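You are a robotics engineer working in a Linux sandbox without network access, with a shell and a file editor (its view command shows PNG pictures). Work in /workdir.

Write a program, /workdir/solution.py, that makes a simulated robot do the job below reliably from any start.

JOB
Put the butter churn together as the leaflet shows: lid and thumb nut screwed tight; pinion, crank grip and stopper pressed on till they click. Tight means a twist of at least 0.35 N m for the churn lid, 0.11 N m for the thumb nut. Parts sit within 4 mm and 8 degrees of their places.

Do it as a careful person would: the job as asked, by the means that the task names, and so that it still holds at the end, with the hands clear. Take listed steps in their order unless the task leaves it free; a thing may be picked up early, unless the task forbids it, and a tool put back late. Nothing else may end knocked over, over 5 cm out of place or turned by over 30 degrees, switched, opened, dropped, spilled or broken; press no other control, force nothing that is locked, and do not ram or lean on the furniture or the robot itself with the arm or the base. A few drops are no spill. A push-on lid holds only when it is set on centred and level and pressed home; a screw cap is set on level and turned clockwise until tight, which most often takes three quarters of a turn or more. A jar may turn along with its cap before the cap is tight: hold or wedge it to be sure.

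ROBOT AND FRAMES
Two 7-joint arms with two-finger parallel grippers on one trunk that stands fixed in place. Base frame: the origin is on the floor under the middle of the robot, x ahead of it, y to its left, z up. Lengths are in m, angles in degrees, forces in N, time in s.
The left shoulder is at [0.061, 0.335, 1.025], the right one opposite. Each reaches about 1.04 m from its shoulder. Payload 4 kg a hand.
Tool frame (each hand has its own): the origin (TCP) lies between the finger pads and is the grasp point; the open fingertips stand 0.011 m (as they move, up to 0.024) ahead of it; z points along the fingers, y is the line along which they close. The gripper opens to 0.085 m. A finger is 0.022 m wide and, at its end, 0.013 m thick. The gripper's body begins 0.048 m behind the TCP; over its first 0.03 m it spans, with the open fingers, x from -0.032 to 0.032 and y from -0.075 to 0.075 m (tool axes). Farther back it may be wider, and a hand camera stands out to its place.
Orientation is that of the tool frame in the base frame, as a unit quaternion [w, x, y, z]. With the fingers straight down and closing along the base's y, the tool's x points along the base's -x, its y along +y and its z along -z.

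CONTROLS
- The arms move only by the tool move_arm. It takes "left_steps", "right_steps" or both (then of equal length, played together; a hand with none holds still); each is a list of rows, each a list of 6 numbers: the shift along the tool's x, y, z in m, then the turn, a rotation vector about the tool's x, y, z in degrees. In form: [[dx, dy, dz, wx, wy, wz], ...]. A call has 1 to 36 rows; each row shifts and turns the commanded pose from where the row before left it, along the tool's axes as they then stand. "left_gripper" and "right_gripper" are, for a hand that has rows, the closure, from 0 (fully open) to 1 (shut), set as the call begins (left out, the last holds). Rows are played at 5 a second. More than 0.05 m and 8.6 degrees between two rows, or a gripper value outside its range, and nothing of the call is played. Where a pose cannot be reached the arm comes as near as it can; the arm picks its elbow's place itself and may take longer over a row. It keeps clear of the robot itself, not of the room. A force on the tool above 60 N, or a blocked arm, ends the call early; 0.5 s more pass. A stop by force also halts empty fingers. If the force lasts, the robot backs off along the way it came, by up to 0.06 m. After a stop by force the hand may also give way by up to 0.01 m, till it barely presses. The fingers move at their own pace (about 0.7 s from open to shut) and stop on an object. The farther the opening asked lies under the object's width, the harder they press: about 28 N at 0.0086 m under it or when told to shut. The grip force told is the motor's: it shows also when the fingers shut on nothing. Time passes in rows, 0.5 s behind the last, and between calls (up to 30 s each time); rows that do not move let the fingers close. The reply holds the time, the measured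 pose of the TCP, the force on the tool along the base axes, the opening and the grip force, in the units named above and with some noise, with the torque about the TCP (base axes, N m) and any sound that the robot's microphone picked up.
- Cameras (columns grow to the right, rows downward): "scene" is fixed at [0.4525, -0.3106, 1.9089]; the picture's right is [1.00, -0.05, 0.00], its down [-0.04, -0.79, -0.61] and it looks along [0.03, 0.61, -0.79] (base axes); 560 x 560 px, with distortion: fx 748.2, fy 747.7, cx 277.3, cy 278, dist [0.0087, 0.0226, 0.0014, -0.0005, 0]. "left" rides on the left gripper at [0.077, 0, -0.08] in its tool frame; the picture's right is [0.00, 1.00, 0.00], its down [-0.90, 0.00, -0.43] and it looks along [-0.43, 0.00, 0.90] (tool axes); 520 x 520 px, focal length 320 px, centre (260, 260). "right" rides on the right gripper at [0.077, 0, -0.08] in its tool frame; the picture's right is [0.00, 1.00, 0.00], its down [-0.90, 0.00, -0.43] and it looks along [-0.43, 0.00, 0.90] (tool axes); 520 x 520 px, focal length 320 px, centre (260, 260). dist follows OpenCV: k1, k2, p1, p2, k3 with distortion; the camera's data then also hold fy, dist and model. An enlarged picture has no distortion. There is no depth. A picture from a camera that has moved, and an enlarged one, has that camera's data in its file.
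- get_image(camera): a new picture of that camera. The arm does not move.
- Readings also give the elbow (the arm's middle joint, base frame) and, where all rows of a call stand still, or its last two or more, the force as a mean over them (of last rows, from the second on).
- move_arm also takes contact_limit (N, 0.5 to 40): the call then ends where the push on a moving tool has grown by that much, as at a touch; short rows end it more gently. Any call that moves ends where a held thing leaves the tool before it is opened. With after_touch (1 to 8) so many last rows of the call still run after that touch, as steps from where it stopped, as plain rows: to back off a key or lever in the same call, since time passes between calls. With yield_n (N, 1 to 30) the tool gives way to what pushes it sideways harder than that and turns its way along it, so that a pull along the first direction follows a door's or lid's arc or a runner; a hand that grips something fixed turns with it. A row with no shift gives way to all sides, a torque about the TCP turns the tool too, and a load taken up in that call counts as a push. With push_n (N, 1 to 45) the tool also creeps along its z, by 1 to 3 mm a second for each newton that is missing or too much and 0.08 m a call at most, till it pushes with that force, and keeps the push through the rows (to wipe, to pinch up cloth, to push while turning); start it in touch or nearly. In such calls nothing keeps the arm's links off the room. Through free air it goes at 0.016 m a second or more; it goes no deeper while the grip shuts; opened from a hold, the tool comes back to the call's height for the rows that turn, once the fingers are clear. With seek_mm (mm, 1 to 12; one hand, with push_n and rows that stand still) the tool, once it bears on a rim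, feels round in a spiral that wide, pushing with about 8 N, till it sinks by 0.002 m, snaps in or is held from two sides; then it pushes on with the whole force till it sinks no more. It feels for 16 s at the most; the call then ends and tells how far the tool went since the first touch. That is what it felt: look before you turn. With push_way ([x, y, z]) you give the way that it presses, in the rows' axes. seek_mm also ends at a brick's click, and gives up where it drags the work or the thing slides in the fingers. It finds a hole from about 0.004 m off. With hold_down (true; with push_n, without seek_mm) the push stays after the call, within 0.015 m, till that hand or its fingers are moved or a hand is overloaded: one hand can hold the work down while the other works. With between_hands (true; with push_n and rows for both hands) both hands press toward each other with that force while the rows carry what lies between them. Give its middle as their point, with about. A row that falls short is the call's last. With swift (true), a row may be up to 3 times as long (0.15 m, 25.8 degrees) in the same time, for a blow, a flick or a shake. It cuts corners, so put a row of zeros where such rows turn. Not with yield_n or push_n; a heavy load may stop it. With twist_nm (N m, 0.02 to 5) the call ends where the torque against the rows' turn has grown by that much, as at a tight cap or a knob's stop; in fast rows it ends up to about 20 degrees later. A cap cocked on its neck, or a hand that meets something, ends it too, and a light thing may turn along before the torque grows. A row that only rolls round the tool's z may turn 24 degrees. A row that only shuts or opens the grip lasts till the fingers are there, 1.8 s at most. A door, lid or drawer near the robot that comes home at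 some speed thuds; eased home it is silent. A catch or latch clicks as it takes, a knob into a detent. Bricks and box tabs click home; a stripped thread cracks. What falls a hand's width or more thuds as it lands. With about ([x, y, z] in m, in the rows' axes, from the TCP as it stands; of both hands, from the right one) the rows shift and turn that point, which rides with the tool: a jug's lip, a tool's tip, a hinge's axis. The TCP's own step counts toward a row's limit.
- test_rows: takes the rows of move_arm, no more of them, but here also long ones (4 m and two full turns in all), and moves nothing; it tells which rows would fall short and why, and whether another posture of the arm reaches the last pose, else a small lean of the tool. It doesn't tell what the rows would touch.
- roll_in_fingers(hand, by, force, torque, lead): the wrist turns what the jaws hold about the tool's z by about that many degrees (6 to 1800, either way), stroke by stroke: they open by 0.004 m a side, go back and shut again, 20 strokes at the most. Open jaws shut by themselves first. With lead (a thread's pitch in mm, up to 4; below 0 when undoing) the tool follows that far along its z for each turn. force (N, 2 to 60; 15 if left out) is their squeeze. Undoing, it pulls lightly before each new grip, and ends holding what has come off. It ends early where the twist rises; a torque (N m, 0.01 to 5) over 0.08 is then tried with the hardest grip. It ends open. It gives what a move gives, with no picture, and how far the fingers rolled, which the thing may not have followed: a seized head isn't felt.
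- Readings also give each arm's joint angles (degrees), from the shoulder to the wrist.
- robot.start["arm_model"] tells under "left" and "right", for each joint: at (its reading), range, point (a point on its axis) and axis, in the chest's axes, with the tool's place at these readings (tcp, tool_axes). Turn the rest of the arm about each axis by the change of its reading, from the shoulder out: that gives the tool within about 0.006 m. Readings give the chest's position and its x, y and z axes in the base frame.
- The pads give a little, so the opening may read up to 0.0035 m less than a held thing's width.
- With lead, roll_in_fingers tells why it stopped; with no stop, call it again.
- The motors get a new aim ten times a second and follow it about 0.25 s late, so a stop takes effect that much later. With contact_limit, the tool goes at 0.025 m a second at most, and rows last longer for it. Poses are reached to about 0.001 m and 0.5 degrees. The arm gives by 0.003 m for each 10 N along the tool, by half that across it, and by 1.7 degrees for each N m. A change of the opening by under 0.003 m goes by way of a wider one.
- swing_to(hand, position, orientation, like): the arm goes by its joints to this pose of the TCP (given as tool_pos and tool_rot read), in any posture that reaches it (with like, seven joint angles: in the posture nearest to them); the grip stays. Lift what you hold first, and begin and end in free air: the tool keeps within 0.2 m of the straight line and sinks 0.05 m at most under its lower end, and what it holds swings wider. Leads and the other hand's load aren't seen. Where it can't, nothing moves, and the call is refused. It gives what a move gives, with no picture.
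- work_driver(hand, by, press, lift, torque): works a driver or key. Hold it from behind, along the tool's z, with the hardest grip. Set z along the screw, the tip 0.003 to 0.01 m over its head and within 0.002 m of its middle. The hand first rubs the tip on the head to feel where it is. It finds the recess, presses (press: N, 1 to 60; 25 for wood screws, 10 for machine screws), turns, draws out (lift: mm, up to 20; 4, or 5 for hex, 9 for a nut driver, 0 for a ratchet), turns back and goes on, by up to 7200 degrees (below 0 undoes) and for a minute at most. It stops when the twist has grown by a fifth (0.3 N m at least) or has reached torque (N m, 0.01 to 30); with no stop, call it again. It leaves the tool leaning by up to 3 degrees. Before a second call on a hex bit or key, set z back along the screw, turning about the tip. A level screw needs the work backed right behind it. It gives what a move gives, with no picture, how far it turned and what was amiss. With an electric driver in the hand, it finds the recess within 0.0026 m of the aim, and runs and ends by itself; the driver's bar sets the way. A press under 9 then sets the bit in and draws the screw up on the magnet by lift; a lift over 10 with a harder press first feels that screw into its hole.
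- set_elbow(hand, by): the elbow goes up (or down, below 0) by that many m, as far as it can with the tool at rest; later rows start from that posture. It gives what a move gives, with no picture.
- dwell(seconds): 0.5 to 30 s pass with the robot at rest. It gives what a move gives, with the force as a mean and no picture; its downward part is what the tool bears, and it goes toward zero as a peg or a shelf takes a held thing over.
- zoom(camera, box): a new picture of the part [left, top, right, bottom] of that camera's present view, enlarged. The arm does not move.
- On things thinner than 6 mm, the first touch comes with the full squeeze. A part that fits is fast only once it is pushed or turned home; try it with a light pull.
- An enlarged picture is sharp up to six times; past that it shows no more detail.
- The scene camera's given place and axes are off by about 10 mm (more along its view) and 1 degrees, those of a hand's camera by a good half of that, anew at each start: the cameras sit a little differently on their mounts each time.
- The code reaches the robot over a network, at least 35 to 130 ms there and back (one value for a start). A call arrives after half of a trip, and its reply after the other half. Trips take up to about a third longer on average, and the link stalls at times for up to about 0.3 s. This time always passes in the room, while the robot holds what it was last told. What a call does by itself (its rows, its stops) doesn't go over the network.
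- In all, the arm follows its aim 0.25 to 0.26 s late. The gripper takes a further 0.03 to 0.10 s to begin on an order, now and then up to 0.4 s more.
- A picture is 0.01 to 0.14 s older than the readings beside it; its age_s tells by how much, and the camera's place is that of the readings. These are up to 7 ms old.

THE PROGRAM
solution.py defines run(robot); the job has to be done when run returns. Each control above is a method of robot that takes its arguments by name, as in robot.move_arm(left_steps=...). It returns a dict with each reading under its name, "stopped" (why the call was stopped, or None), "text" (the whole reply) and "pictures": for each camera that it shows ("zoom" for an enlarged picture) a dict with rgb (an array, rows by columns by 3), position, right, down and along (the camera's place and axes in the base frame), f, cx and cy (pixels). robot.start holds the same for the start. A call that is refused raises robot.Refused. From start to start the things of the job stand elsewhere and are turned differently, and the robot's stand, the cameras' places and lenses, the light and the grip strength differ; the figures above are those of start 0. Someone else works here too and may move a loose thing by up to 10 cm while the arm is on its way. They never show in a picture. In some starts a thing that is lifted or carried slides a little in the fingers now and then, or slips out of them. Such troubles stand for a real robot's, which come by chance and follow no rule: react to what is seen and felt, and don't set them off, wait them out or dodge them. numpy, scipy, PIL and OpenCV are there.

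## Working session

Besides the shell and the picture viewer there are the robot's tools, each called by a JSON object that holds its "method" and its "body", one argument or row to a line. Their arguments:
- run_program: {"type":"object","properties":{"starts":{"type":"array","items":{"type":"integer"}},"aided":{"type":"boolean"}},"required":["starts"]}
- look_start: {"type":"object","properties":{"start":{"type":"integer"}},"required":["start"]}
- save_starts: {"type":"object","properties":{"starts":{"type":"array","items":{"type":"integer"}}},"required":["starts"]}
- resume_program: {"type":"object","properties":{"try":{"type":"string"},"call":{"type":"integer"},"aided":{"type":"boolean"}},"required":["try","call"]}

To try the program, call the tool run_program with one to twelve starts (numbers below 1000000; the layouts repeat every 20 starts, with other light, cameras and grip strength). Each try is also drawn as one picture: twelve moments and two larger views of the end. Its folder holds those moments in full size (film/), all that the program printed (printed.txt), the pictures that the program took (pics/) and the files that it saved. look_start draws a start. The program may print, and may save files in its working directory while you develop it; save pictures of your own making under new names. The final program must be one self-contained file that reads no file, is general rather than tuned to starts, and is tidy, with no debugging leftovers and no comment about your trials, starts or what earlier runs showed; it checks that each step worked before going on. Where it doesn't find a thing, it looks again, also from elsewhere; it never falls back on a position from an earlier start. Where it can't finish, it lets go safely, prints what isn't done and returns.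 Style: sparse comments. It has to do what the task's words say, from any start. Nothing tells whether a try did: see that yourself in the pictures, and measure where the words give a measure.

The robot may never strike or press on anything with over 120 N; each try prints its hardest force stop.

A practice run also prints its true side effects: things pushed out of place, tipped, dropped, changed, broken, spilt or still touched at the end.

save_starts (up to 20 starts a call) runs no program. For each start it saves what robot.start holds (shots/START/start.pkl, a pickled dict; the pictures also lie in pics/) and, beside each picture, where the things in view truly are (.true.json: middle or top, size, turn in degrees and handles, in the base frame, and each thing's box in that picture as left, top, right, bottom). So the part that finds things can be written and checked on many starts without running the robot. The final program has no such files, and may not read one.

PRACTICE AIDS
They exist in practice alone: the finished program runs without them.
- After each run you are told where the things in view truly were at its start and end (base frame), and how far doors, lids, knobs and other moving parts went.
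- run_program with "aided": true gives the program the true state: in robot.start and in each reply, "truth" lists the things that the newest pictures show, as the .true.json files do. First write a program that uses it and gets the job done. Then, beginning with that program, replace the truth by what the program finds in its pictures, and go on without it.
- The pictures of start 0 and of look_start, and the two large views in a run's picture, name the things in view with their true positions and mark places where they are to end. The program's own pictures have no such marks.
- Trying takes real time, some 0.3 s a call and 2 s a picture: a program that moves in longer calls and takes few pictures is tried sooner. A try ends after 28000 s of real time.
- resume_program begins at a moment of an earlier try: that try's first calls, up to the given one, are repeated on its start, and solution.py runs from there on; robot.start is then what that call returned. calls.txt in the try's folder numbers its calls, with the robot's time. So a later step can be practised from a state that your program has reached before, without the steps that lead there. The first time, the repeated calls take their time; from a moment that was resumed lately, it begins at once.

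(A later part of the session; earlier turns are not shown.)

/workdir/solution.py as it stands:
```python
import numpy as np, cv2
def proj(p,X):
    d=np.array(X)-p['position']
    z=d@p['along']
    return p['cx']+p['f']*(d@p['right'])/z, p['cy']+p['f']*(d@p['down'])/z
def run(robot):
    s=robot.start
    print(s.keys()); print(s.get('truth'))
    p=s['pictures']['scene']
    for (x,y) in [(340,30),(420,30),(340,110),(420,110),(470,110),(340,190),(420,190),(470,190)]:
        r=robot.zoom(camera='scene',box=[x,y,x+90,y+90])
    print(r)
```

View /workdir/v/a.png

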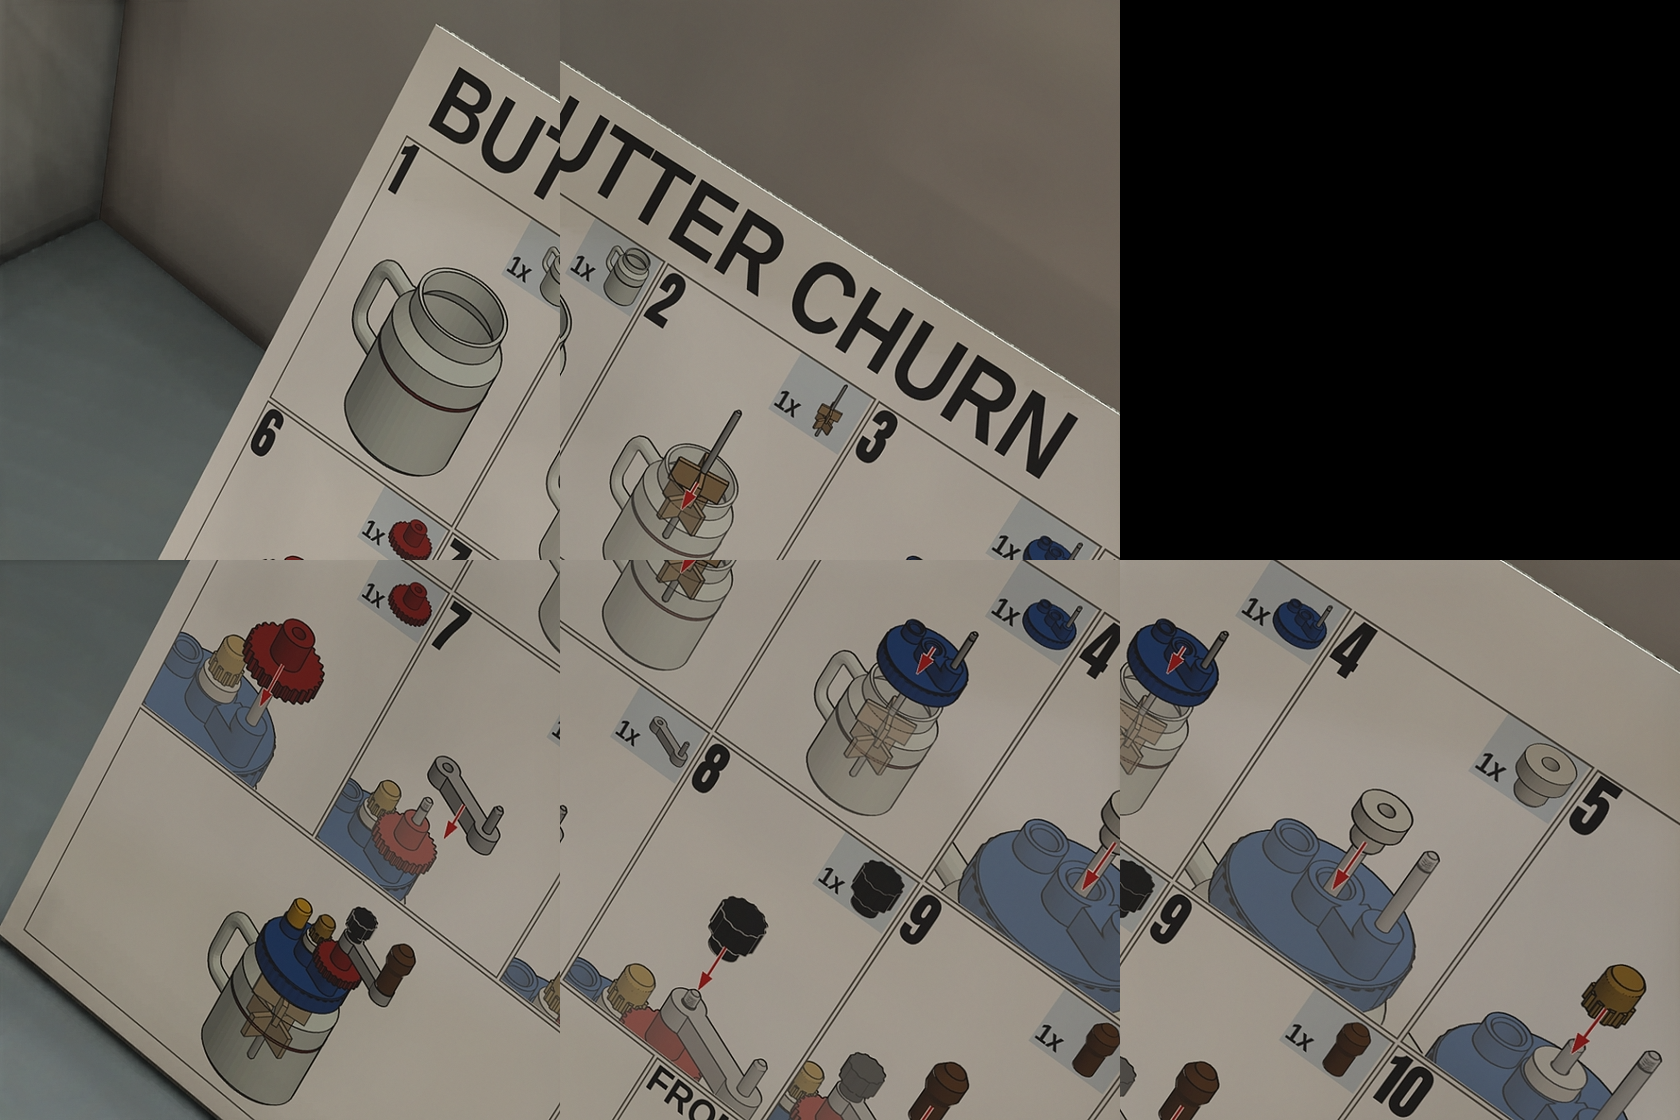

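View /workdir/v/b.png

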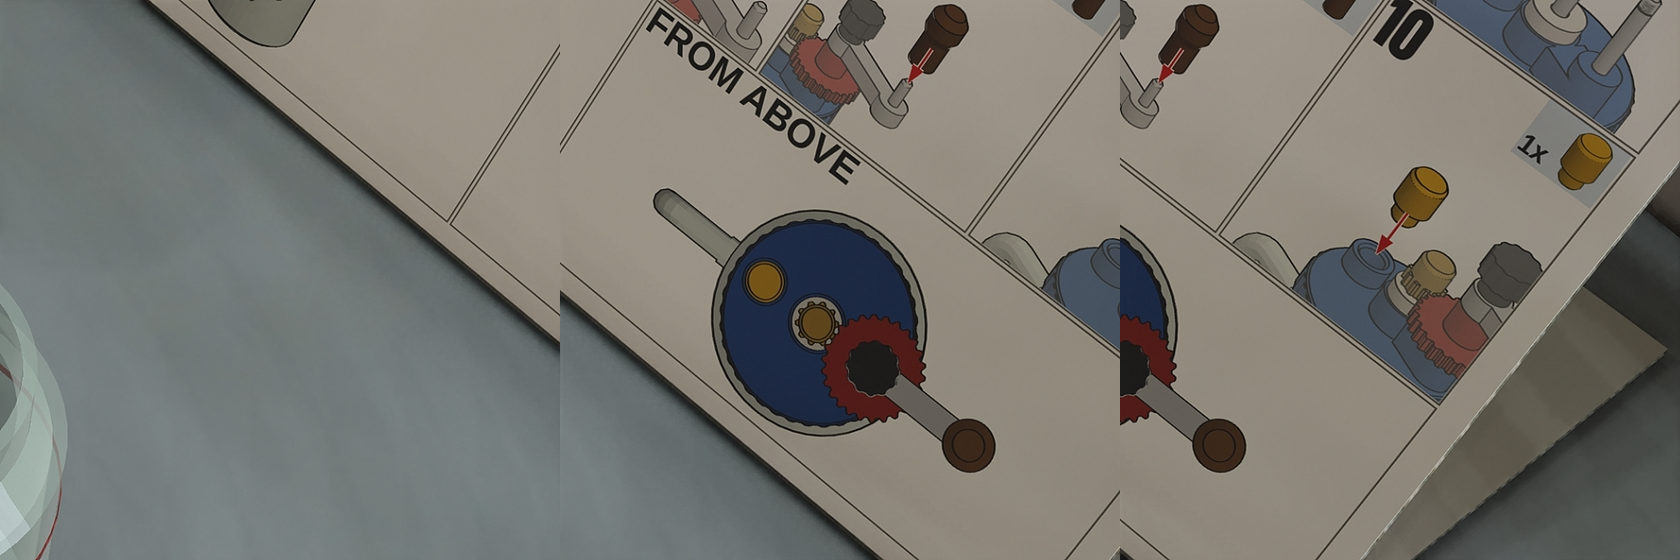

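View /workdir/runs/003_start1/film.png

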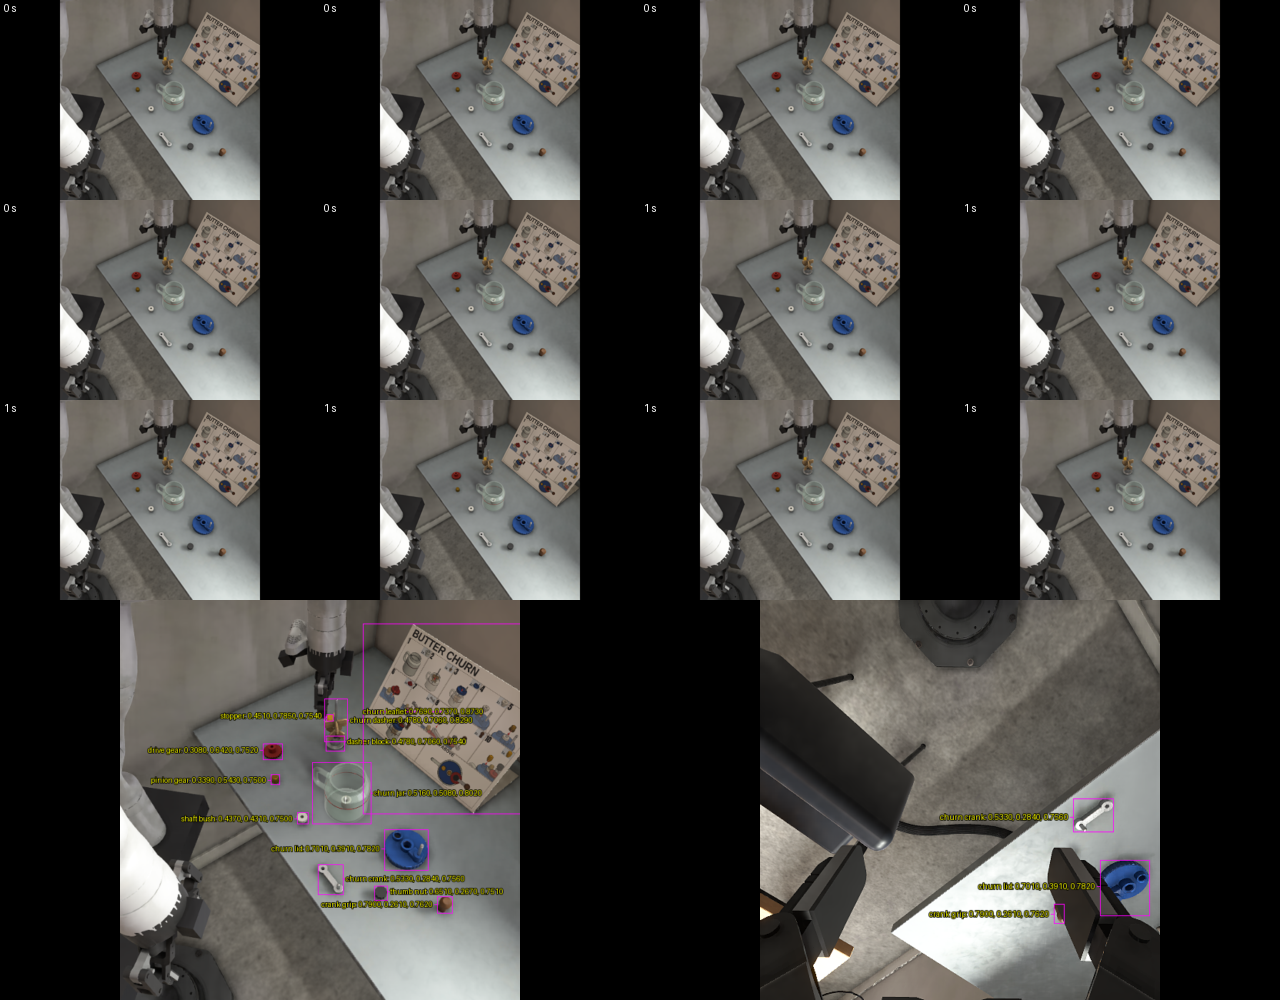

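```bash
mkdir -p /workdir/dev && cd /workdir/dev && cat > lib0.py <<'E'
import numpy as np, cv2, pickle
from scipy.spatial.transform import Rotation as Rot
np.set_printoptions(precision=4, suppress=True, linewidth=160)
DOWN=np.diag([-1.,1.,-1.])
def Rz(a): return Rot.from_euler('z',a,degrees=True).as_matrix()
def Ry(a): return Rot.from_euler('y',a,degrees=True).as_matrix()
def Rx(a): return Rot.from_euler('x',a,degrees=True).as_matrix()
def down(yaw,tilt=0): return Rz(yaw)@DOWN@Ry(tilt)
def q2R(q): return Rot.from_quat([q[1],q[2],q[3],q[0]]).as_matrix()
def R2q(R):
    x,y,z,w=Rot.from_matrix(R).as_quat(); return [w,x,y,z]
def proj(p,X):
    d=np.array(X)-p['position']; z=d@p['along']
    return np.array([p['cx']+p['f']*(d@p['right'])/z, p['cy']+p['f']*(d@p['down'])/z])
CAM=np.array([0.077,0,-0.08]); ALONG=np.array([-0.429,0,0.9033])
class Bot:
    def __init__(s,robot):
        s.r=robot; s.last=dict(robot.start); s.truth={}; s.note(robot.start); s.saved=[]
    def note(s,r):
        s.last.update(r)
        for t in r.get('truth') or []: s.truth[t['name']]=t
        return r
    def pose(s,h='left'): return np.array(s.last[h+'_tool_pos']), q2R(s.last[h+'_tool_rot'])
    def rows(s,p,R,h='left',step=0.045,ang=8.,n=None):
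        p0,R0=s.pose(h)
        rv=Rot.from_matrix(R0.T@R).as_rotvec(degrees=True)
        n=n or max(1,int(np.ceil(np.linalg.norm(p-p0)/step)),int(np.ceil(np.linalg.norm(rv)/ang)))
        out=[];Rc=R0
        for i in range(n):
            out.append([*(Rc.T@(p-p0)/n),*(rv/n)]); Rc=Rc@Rot.from_rotvec(rv/n,degrees=True).as_matrix()
        return [[float(v) for v in r] for r in out]
    def move(s,rows,h='left',grip=None,**k):
        a={h+'_steps':rows}
        if grip is not None: a[h+'_gripper']=float(grip)
        return s.note(s.r.move_arm(**a,**k))
    def go(s,p,R=None,h='left',grip=None,step=0.045,ang=8.,n=None,**k):
        if R is None: R=s.pose(h)[1]
        rows=s.rows(np.array(p,float),R,h,step,ang,n)
        for i in range(0,len(rows),36):
            r=s.move(rows[i:i+36],h,grip,**k)
            if r['stopped']: print('stopped',r['stopped']); break
        return r
    def grip(s,c,h='left',n=1): return s.move([[0]*6]*n,h,c)
    def show(s,tag='',h='left'):
        l=s.last; p,R=s.pose(h)
        print(tag,'t',l['t'],p,'rot',Rot.from_matrix(R@DOWN.T).as_euler('xyz',degrees=True).round(2),'F',l[h+'_ft_force'],'T',l[h+'_wrist_torque'],'open',l[h+'_opening'],l[h+'_finger_force'],'q',l[h+'_joint angles'],l.get('stopped'),[ (k,v) for k,v in l.items() if 'sound' in k or 'heard' in k])
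    def zoom(s,cam,X,size,ref=None,tag=''):
        if cam=='scene': ref=s.r.start['pictures']['scene'] if ref is None else ref
        else:
            p,R=s.pose(cam); ref=dict(position=p+R@CAM,right=R[:,1],down=R@np.cross(ALONG,[0,1,0]),along=R@ALONG,f=320,cx=260,cy=260)
        u=proj(ref,X); d=(np.array(X)-ref['position'])@ref['along']; hw=ref['f']*size/d/2
        W=560 if cam=='scene' else 520
        hw=min(hw,W/2); u=np.clip(u,hw,W-hw)
        r=s.note(s.r.zoom(camera=cam,box=[int(u[0]-hw),int(u[1]-hw),int(u[0]-hw)+int(2*hw),int(u[1]-hw)+int(2*hw)]))
        pic=r['pictures']['zoom']; pic['tag']=tag; pic['cam']=cam
        if cam!='scene': pic['tool']=s.pose(cam)
        pic['truth']=dict(s.truth)
        s.saved.append(pic); return pic
    def dump(s): pickle.dump(s.saved,open('saved.pkl','wb'))
E
cat > e1.py <<'E'
def run(robot):
    b=Bot(robot)
    b.show()
    T=dict(b.truth)
    for name,size,dist in [('churn dasher',0.2,0.25),('stopper',.05,.18),('drive gear',.07,.18),('pinion gear',.05,.18),('shaft bush',.05,.18),('churn jar',.2,.25),('churn crank',.11,.18),('thumb nut',.05,.18),('crank grip',.06,.2),('churn lid',.14,.22)]:
        X=np.array(T[name]['centre'])
        for tilt in (25.4,-25):
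            R=down(-20,tilt)
            p=X-R@ALONG*dist-R@CAM
            p0=b.pose()[0]
            b.go([p0[0],p0[1],max(p0[2],0.97)])
            b.go([p[0],p[1],max(p[2],0.97)],R)
            if name=='churn dasher' and tilt>0: p=p+[0,0,0.04]
            r=b.go(p,R); b.show(name)
            b.zoom('left',X,size,tag=name)
    print(r['text'])
    b.dump()
E
cat lib0.py e1.py > ../solution.py
```

```text
(no output)
```

{"method": "run_program", "body": {
  "starts": [0],
  "aided": true
}}

```text
start 0: the program ran to its end; ended at 104 s after 80 calls; force stops 0; side effects: none; picture: runs/004_start0/film.png
truly, at the start (base frame, m): churn jar middle [0.559, 0.545, 0.802], turned -41.0 degrees; churn dasher middle [0.431, 0.673, 0.829], turned 10.0 degrees; shaft bush middle [0.323, 0.51, 0.75], turned 50.0 degrees; drive gear middle [0.275, 0.688, 0.752], turned 51.0 degrees; churn crank middle [0.519, 0.332, 0.756], turned -53.0 degrees; churn lid middle [0.679, 0.374, 0.782], turned -22.0 degrees; pinion gear middle [0.406, 0.561, 0.75], turned 73.0 degrees; thumb nut middle [0.602, 0.255, 0.751], turned 55.0 degrees; crank grip middle [0.802, 0.265, 0.762], turned 57.0 degrees; stopper middle [0.377, 0.773, 0.754], turned 35.0 degrees; dasher block middle [0.431, 0.673, 0.754], turned 10.0 degrees
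truly, at the end (base frame, m): churn jar middle [0.559, 0.545, 0.802], turned -41.0 degrees; churn dasher middle [0.431, 0.673, 0.829], turned 10.0 degrees; shaft bush middle [0.323, 0.51, 0.75], turned 50.0 degrees; drive gear middle [0.275, 0.688, 0.752], turned 51.0 degrees; churn crank middle [0.519, 0.332, 0.756], turned -53.0 degrees; churn lid middle [0.679, 0.374, 0.782], turned -22.0 degrees; pinion gear middle [0.406, 0.561, 0.75], turned 73.0 degrees; thumb nut middle [0.602, 0.255, 0.751], turned 55.0 degrees; crank grip middle [0.802, 0.265, 0.762], turned 57.0 degrees; stopper middle [0.377, 0.773, 0.754], turned 35.0 degrees; churn leaflet middle [0.736, 0.722, 0.873], turned -66.0 degrees; dasher block middle [0.431, 0.673, 0.754], turned 10.0 degrees
open 0.0852 0.2 q [-5.1, 60.4, 33.8, 34.6, -10.9, 108.2, -133.3] None []
churn jar t 63.0 [0.4747 0.5768 0.9226] rot [ -0.19 -25.14 -19.79] F [-0.4, -0.2, -0.3] T [0.01, -0.01, 0.02] open 0.0852 0.1 q [-32.6, 24.8, 17.4, 106.8, -42.9, 48.0, -83.3] None []
churn crank t 67.8 [0.5524 0.3181 0.8355] rot [ -0.61  25.6  -20.34] F [1.0, 0.4, -0.3] T [0.03, 0.0, 0.04] open 0.0852 0.1 q [16.5, 56.6, 25.7, 64.2, -12.0, 87.1, -153.5] None []
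churn crank t 72.9 [0.4883 0.3439 0.8304] rot [ -0.13 -25.02 -20.15] F [-0.4, -0.3, -0.2] T [0.0, -0.03, -0.05] open 0.0852 0.1 q [-27.0, 28.7, -20.9, 129.9, -66.4, 2.8, -83.6] None []
thumb nut t 79.0 [0.6359 0.2433 0.8296] rot [ -0.19  25.31 -19.76] F [-0.4, -0.2, -0.4] T [0.0, -0.01, 0.0] open 0.0852 0.0 q [13.7, 72.5, 17.0, 25.6, -10.6, 107.6, -166.1] None []
thumb nut t 84.6 [0.5706 0.2662 0.8253] rot [  0.1  -25.09 -20.09] F [-0.5, -0.3, 0.4] T [0.01, 0.0, 0.02] open 0.0852 0.1 q [0.6, 33.2, -2.9, 116.7, -42.9, 8.2, -121.2] None []
crank grip t 90.9 [0.7239 0.2628 0.971 ] rot [  0.14   3.87 -19.94] F [-0.2, -0.4, 0.2] T [0.03, 0.0, -0.02] open 0.0852 0.1 q [7.6, 66.1, 22.9, 8.1, -20.6, 110.2, -164.0] None []
crank grip t 94.8 [0.7522 0.2817 0.85  ] rot [  0.11 -24.98 -20.2 ] F [-0.7, -1.0, 0.3] T [0.0, -0.02, -0.03] open 0.0852 0.1 q [12.2, 48.6, 22.3, 77.7, -42.1, 38.5, -130.6] None []
churn lid t 99.1 [0.7293 0.33   0.9671] rot [ -0.15   4.16 -19.84] F [-1.2, 0.3, -0.2] T [-0.02, 0.02, 0.01] open 0.0852 0.1 q [1.4, 68.4, 31.8, 3.2, -29.8, 113.0, -159.3] None []
churn lid t 103.9 [0.6147 0.3952 0.8807] rot [ -0.14 -25.13 -20.03] F [0.4, -0.6, 0.3] T [0.01, -0.01, 0.0] open 0.0852 0.0 q [-1.1, 32.6, 19.7, 103.3, -48.7, 34.1, -105.5] None []
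t: 103.9
left_tool_pos: [0.6147, 0.3952, 0.8807]
left_tool_rot: [0.214, 0.17, 0.961, -0.039]
left_ft_force: [0.4, -0.6, 0.3]
left_wrist_torque: [0.01, -0.01, 0.0]
left_opening: 0.0852
left_finger_force: 0.0
left_joint angles: [-1.1, 32.6, 19.7, 103.3, -48.7, 34.1, -105.5]
left_elbow: [0.2878, 0.3391, 1.3742]
right_tool_pos: [0.3732, 0.0447, 1.0486]
right_tool_rot: [0.0, 0.0, 1.0, 0.0]
right_ft_force: [-0.7, -0.3, -0.2]
right_wrist_torque: [0.0, -0.01, 0.01]
right_opening: 0.0852
right_finger_force: 0.0
right_joint angles: [50.6, 24.9, 1.1, 73.9, -0.5, 81.1, 130.4]
right_elbow: [0.1761, -0.196, 1.407]
left joints allow a turn about the tool's z of: [360.0, -80.0]
chest position: [-0.0001, -0.0, 1.025]
chest axes: [[1.0, 0.0, 0.0001], [0.0, 1.0, 0.0], [-0.0001, 0.0, 1.0]]
stops so far: 4
```

```bash
cd /workdir && cut -c1-330 runs/004_start0/printed.txt | head -16; grep stopped runs/004_start0/printed.txt; ls runs/004_start0; ls runs/004_start0/pics | wc -l; ls runs/004_start0/pics | head -20; python3 -c "
import cv2,pickle,numpy as np
S=pickle.load(open('runs/004_start0/saved.pkl','rb'))
im=[s['rgb'][:,:,::-1] for s in S]
print([i.shape for i in im])
for k in range(0,20,6):
    a=im[k:k+6]
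    while len(a)<6:a.append(im[0]*0)
    cv2.imwrite(f'v/c{k}.png',np.vstack([np.hstack(a[0::2]),np.hstack(a[1::2])]))
"
```

```text
 t 0.0 [0.4272 0.5044 1.1143] rot [0. 0. 0.] F [0.8, 0.6, -1.1] T [-0.04, 0.0, -0.03] open 0.0852 0.1 q [10.7, 15.4, 49.6, 80.7, -11.7, 89.3, -141.9] None []
churn dasher t 4.8 [0.465  0.6604 1.011 ] rot [  0.22  25.48 -19.9 ] F [0.2, -0.3, -0.6] T [0.0, 0.0, 0.0] open 0.0852 0.1 q [-10.6, 47.3, 44.2, 54.9, -7.5, 98.0, -113.5] None []
churn dasher t 10.1 [0.3483 0.7037 0.9484] rot [ -0.23 -25.12 -19.65] F [0.0, 0.9, 0.1] T [0.0, -0.02, -0.03] open 0.0852 0.1 q [-47.0, 28.4, 31.9, 97.7, -43.4, 67.9, -63.6] None []
stopper t 14.5 [0.4091 0.7617 0.8288] rot [ -0.17  25.56 -20.01] F [0.1, -0.2, 0.1] T [-0.02, 0.02, 0.01] open 0.0852 0.1 q [-20.2, 59.6, 42.9, 67.3, -12.8, 72.6, -106.3] None []
stopped stopped in row 7 (left hand): the arm was blocked (forearm on something outside); the commanded pose is now the measured one
stopped stopped in row 3 (left hand): the arm was blocked (forearm on something outside); the commanded pose is now the measured one
stopper t 20.1 [0.3628 0.7796 0.9358] rot [  1.04 -20.48 -22.58] F [-0.2, -0.5, 0.2] T [0.06, 0.05, -0.02] open 0.0852 0.1 q [-50.9, 37.3, 29.0, 82.0, -40.1, 71.3, -67.1] stopped in row 3 (left hand): the arm was blocked (forearm on something outside); the commanded pose is now the measured one []
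drive gear t 25.3 [0.3102 0.6753 0.8256] rot [ -0.14  25.43 -19.98] F [0.0, 0.1, 0.1] T [0.02, 0.01, 0.0] open 0.0852 0.1 q [-12.8, 46.5, 42.1, 99.5, -7.3, 53.4, -107.7] None []
stopped stopped in row 7 (left hand): the arm was blocked (forearm on something outside); the commanded pose is now the measured one
stopped stopped in row 2 (left hand): the arm was blocked; the commanded pose is now the measured one
drive gear t 30.6 [0.26   0.6927 0.9611] rot [  0.84 -18.38 -22.46] F [0.6, -0.6, -0.3] T [0.02, 0.01, 0.02] open 0.0852 0.0 q [-47.8, 22.1, 37.0, 102.9, -33.8, 67.7, -58.9] stopped in row 2 (left hand): the arm was blocked; the commanded pose is now the measured one []
pinion gear t 35.8 [0.4361 0.5469 0.8215] rot [ -0.32  25.54 -20.16] F [1.2, 0.9, 0.8] T [-0.01, 0.03, 0.0] open 0.0852 0.1 q [2.0, 50.2, 36.8, 88.4, -9.6, 66.7, -126.5] None []
pinion gear t 41.7 [0.3699 0.5749 0.8235] rot [ -0.02 -24.86 -19.69] F [0.2, 0.7, 0.1] T [-0.01, -0.03, -0.01] open 0.0852 0.0 q [-42.5, 30.8, 19.7, 125.4, -63.4, 39.0, -45.5] None []
shaft bush t 46.7 [0.3579 0.4989 0.8241] rot [ -0.14  25.91 -20.12] F [0.1, -0.8, 0.0] T [-0.02, 0.01, 0.04] open 0.0852 0.0 q [5.5, 40.9, 32.7, 107.1, -3.8, 56.3, -133.2] None []
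shaft bush t 51.9 [0.2894 0.5204 0.827 ] rot [ -0.33 -24.91 -19.85] F [0.0, -0.1, 0.1] T [0.09, -0.02, 0.01] open 0.0852 0.1 q [-47.0, 24.9, 24.3, 140.4, -67.9, 38.2, -28.3] None []
churn jar t 58.0 [0.59   0.5334 0.9459] rot [ -0.52  25.62 -20.43] F [-0.6, -1.2, 0.2] T [-0.02, -0.01, 0.0] open 0.0852 0.2 q [-5.1, 60.4, 33.8, 34.6, -10.9, 108.2, -133.3] None []
stopped stopped in row 7 (left hand): the arm was blocked (forearm on something outside); the commanded pose is now the measured one
stopped stopped in row 3 (left hand): the arm was blocked (forearm on something outside); the commanded pose is now the measured one
stopper t 20.1 [0.3628 0.7796 0.9358] rot [  1.04 -20.48 -22.58] F [-0.2, -0.5, 0.2] T [0.06, 0.05, -0.02] open 0.0852 0.1 q [-50.9, 37.3, 29.0, 82.0, -40.1, 71.3, -67.1] stopped in row 3 (left hand): the arm was blocked (forearm on something outside); the commanded pose is now the measured one []
stopped stopped in row 7 (left hand): the arm was blocked (forearm on something outside); the commanded pose is now the measured one
stopped stopped in row 2 (left hand): the arm was blocked; the commanded pose is now the measured one
drive gear t 30.6 [0.26   0.6927 0.9611] rot [  0.84 -18.38 -22.46] F [0.6, -0.6, -0.3] T [0.02, 0.01, 0.02] open 0.0852 0.0 q [-47.8, 22.1, 37.0, 102.9, -33.8, 67.7, -58.9] stopped in row 2 (left hand): the arm was blocked; the commanded pose is now the measured one []
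calls.txt
film
film.png
pics
printed.txt
saved.pkl
solution.py
46
000_left.json
000_left.png
000_right.json
000_right.png
000_scene.json
000_scene.png
004_zoom.json
004_zoom.png
009_zoom.json
009_zoom.png
014_zoom.json
014_zoom.png
019_zoom.json
019_zoom.png
024_zoom.json
024_zoom.png
029_zoom.json
029_zoom.png
034_zoom.json
034_zoom.png
[(520, 520, 3), (520, 520, 3), (520, 520, 3), (520, 520, 3), (520, 520, 3), (520, 520, 3), (520, 520, 3), (520, 520, 3), (520, 520, 3), (520, 520, 3), (520, 520, 3), (520, 520, 3), (520, 520, 3), (520, 520, 3), (520, 520, 3), (520, 520, 3), (520, 520, 3), (520, 520, 3), (520, 520, 3), (520, 520, 3)]
```

View /workdir/v/c0.png

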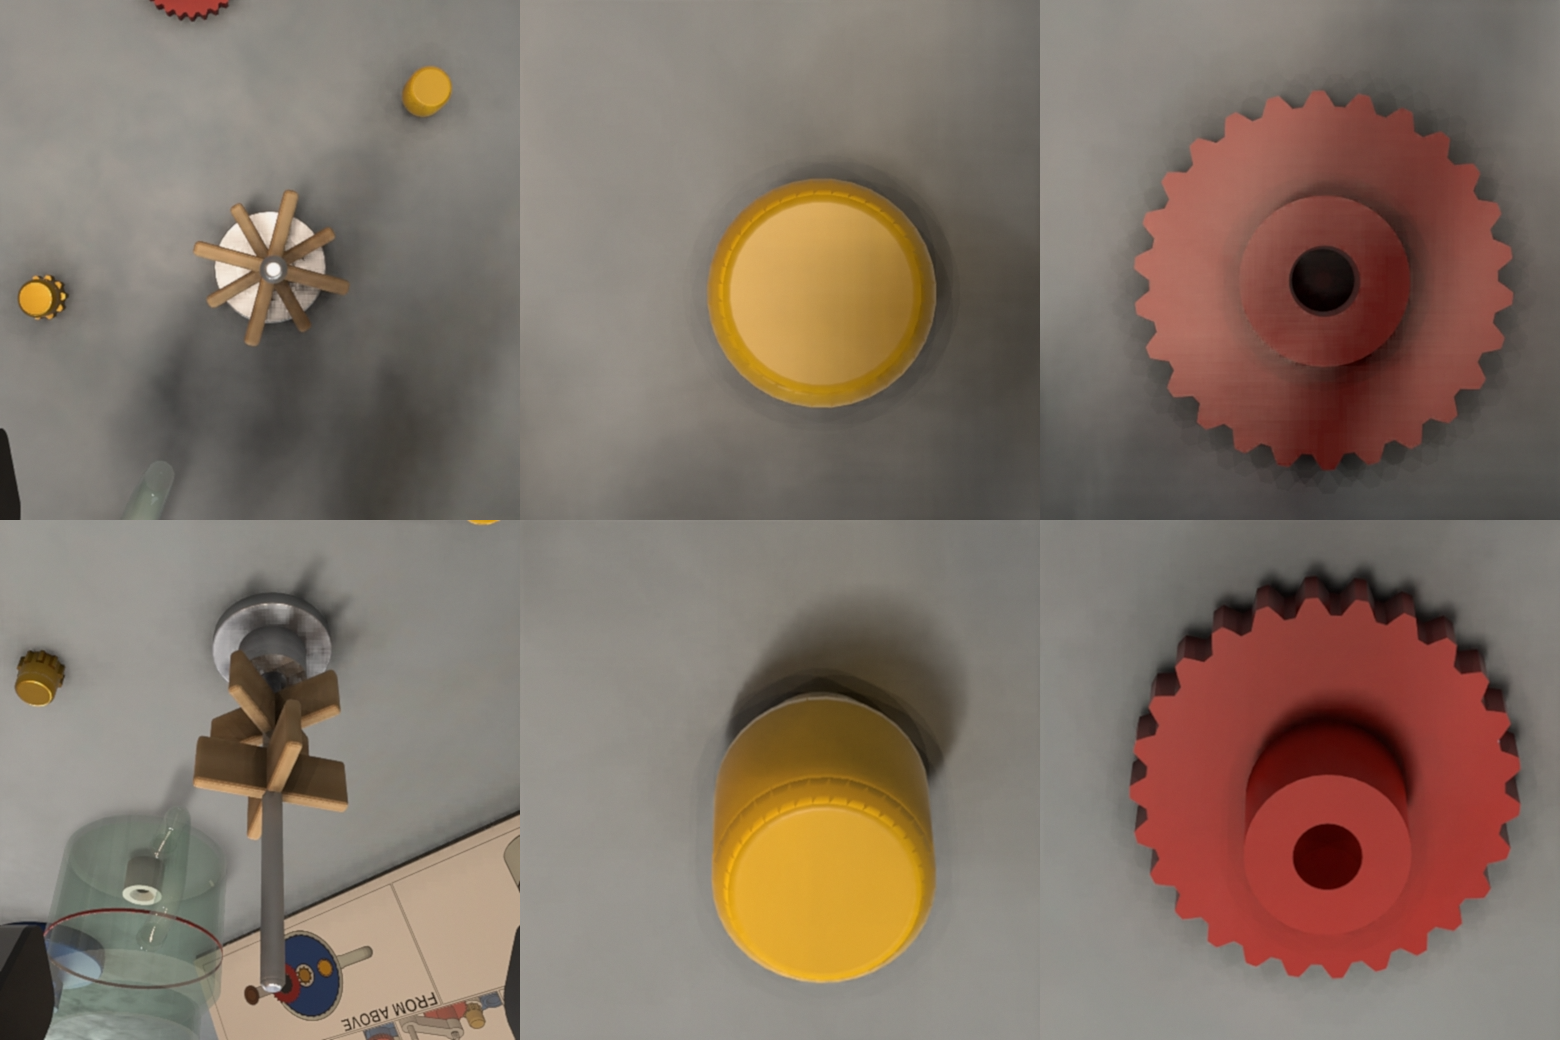

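View /workdir/v/c6.png

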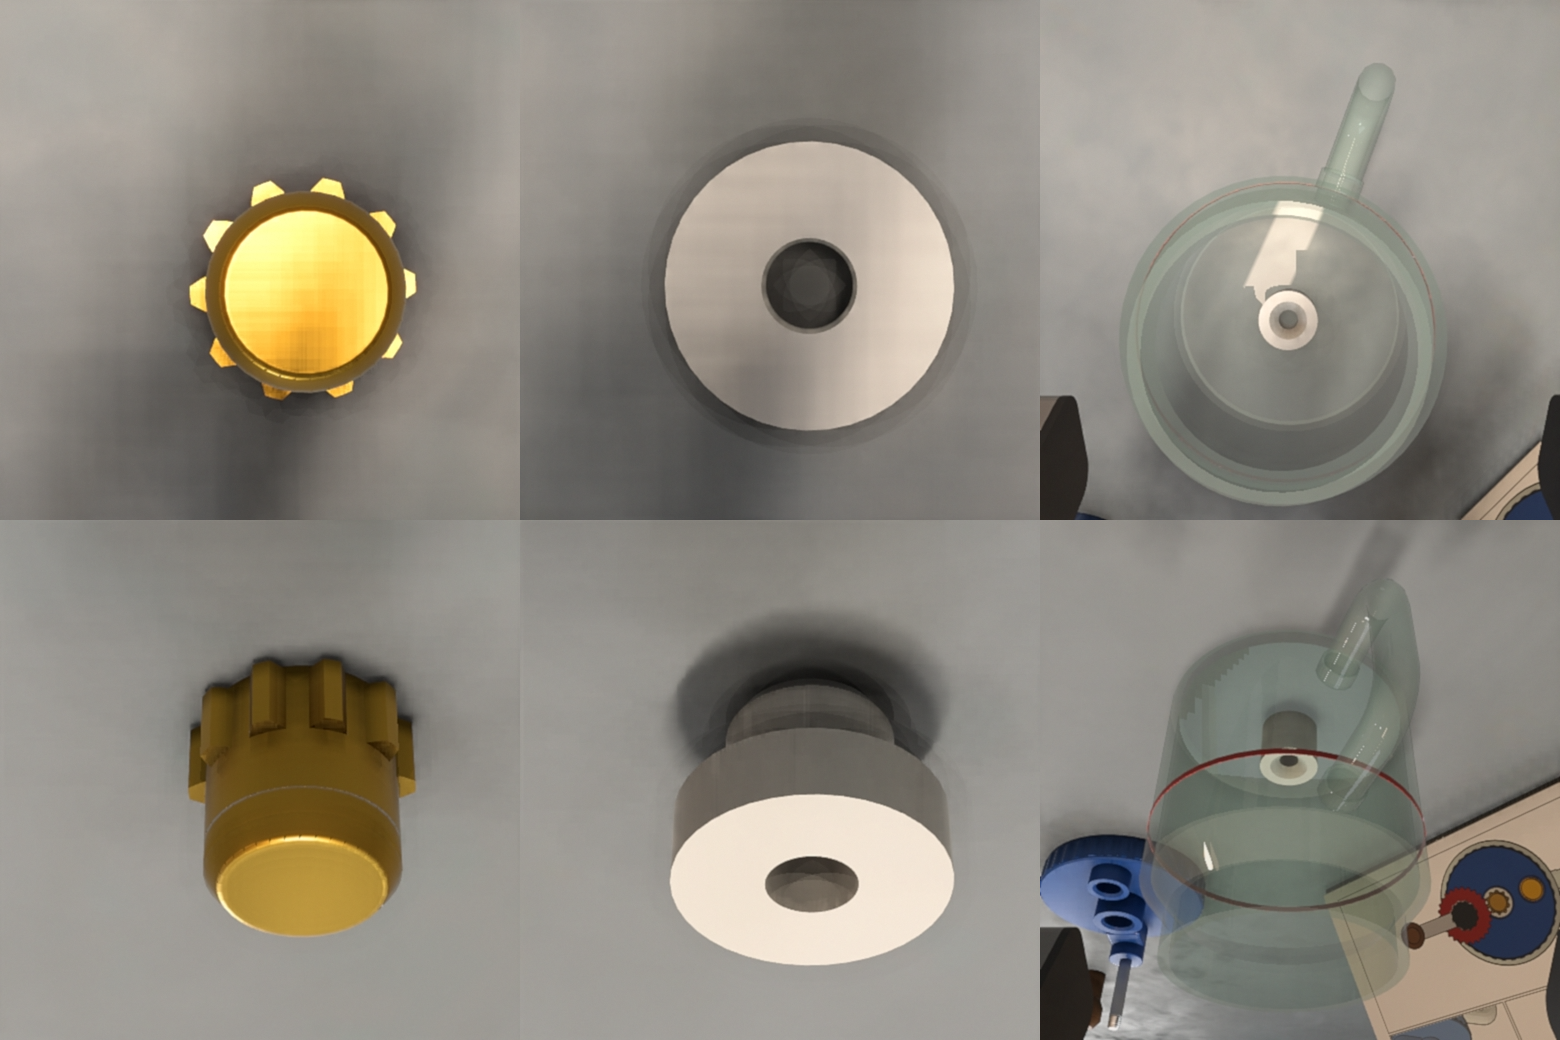

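View /workdir/v/c12.png

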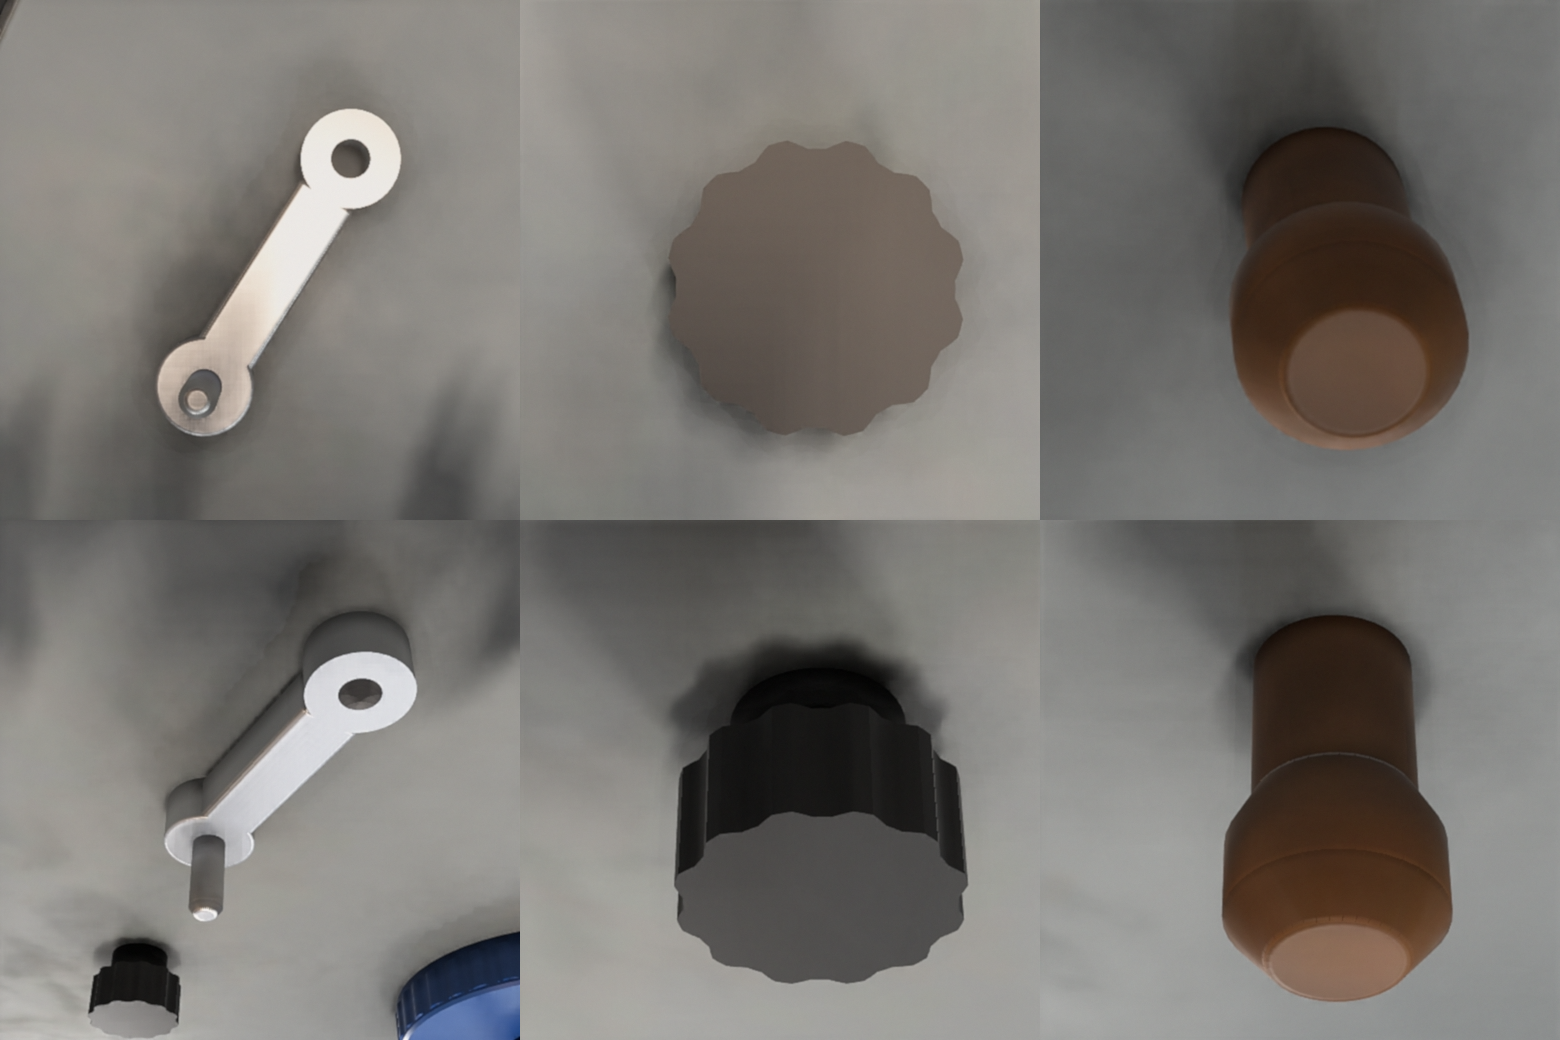

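View /workdir/v/c18.png

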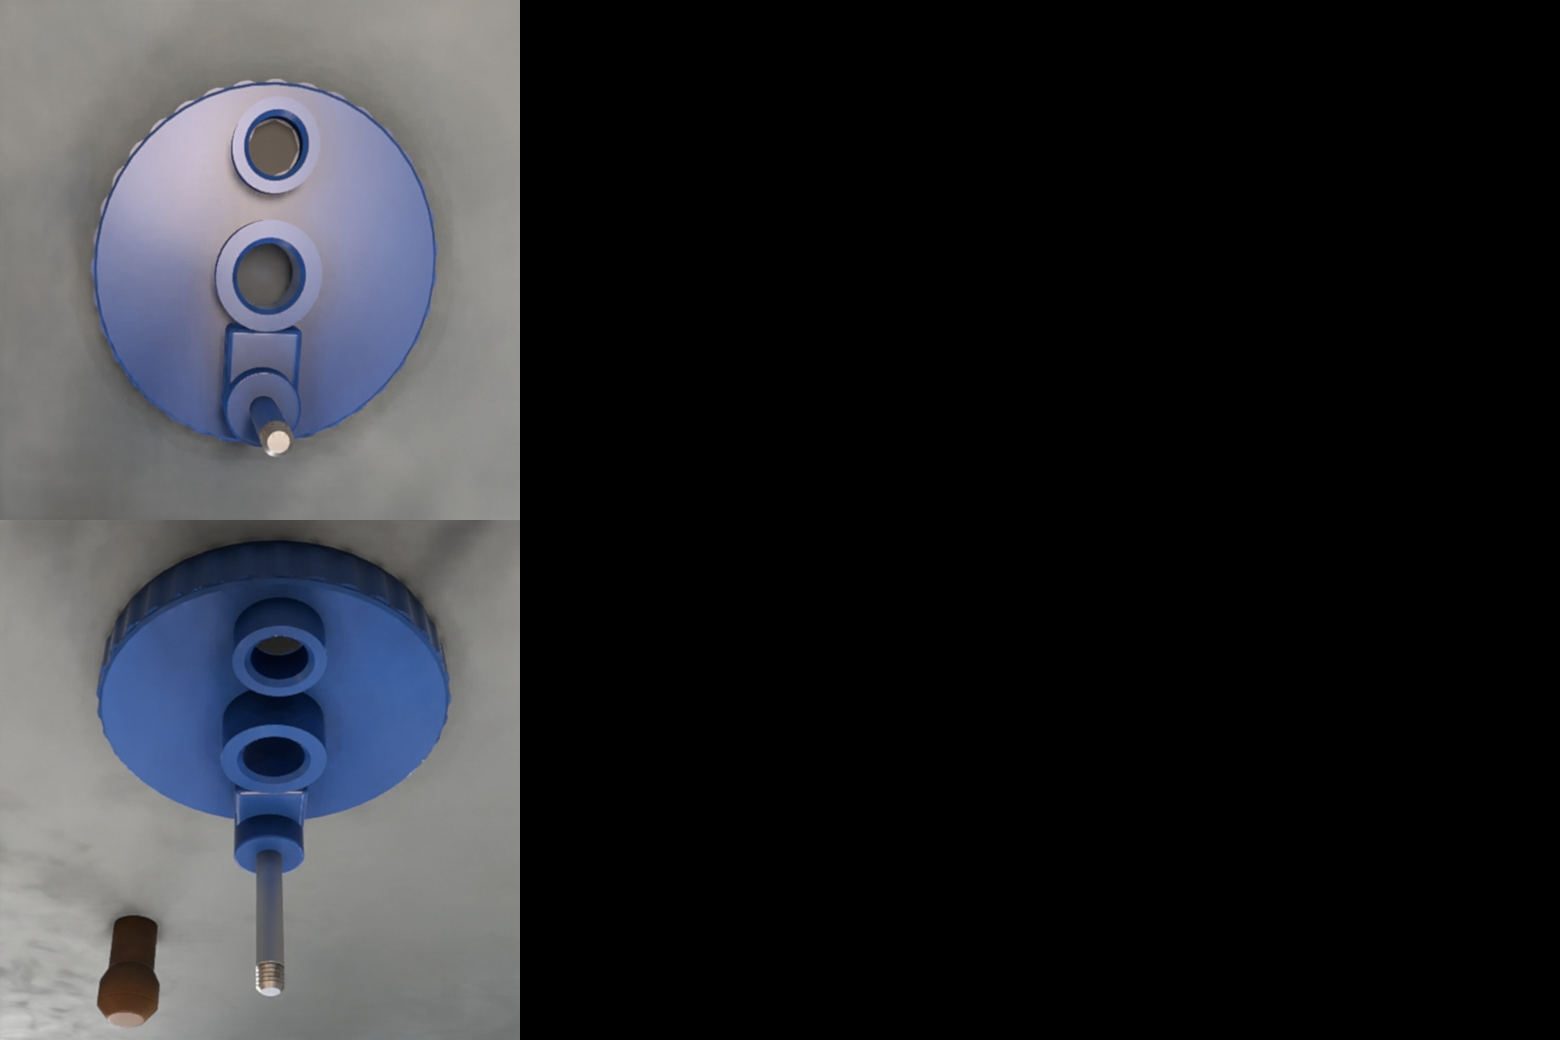

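View /workdir/runs/004_start0/film.png

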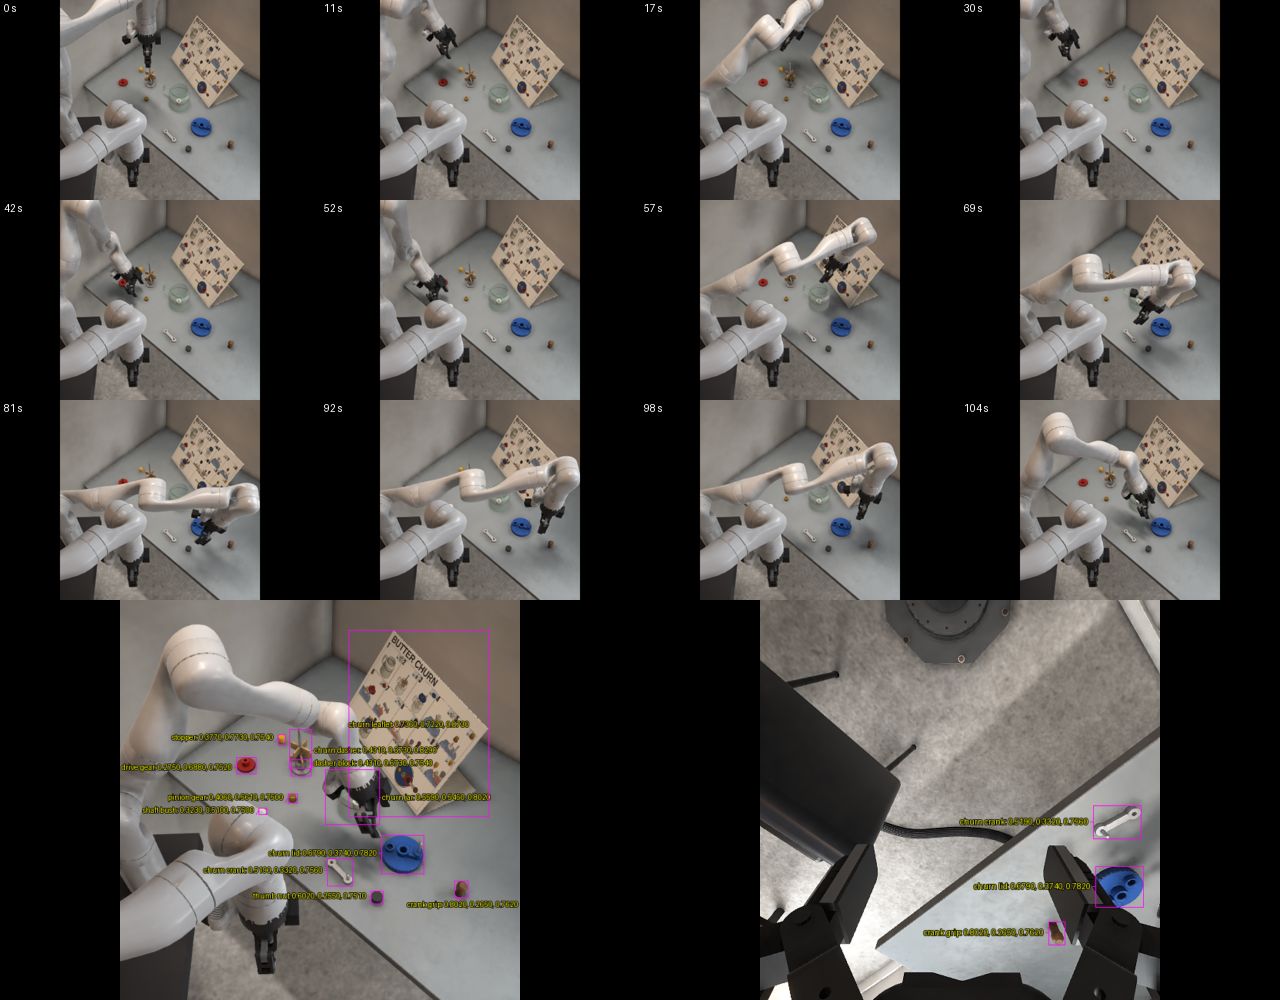

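```bash
cd /workdir && cat > dev/ortho.py <<'E'
import pickle,cv2,numpy as np,json
def projs(p,X):
    d=X-p['position']; z=d@p['along']; x=d@p['right']/z; y=d@p['down']/z
    if 'dist' in p:
        k1,k2,p1,p2,k3=p['dist']; r=x*x+y*y; g=1+r*(k1+r*(k2+r*k3))
        x,y=x*g+2*p1*x*y+p2*(r+2*x*x), y*g+p1*(r+2*y*y)+2*p2*x*y
    return p['cx']+p['f']*x,p['cy']+p.get('fy',p['f'])*y
ims=[]
for i in range(20):
    d=pickle.load(open(f'shots/{i}/start.pkl','rb')); p=d['pictures']['scene']
    xs=np.arange(-0.1,1.2,0.004); ys=np.arange(1.2,-0.1,-0.004)
    X,Y=np.meshgrid(xs,ys); u,v=projs(p,np.dstack([X,Y,X*0+0.74]))
    im=cv2.remap(p['rgb'][:,:,::-1],u.astype('f'),v.astype('f'),cv2.INTER_LINEAR).copy()
    for g in np.arange(0,1.2,0.2):
        k=int((g+0.1)/0.004); im[::4,k]=(0,255,255); k=int((1.2-g)/0.004); im[k,::4]=(0,255,255)
    cv2.putText(im,str(i),(5,20),0,0.7,(255,255,255),2)
    ims.append(im)
cv2.imwrite('v/ortho.png',np.vstack([np.hstack(ims[k:k+5]) for k in range(0,20,5)]))
E
python3 dev/ortho.py; pip list 2>/dev/null | head -40
```

```text
(no output)
```

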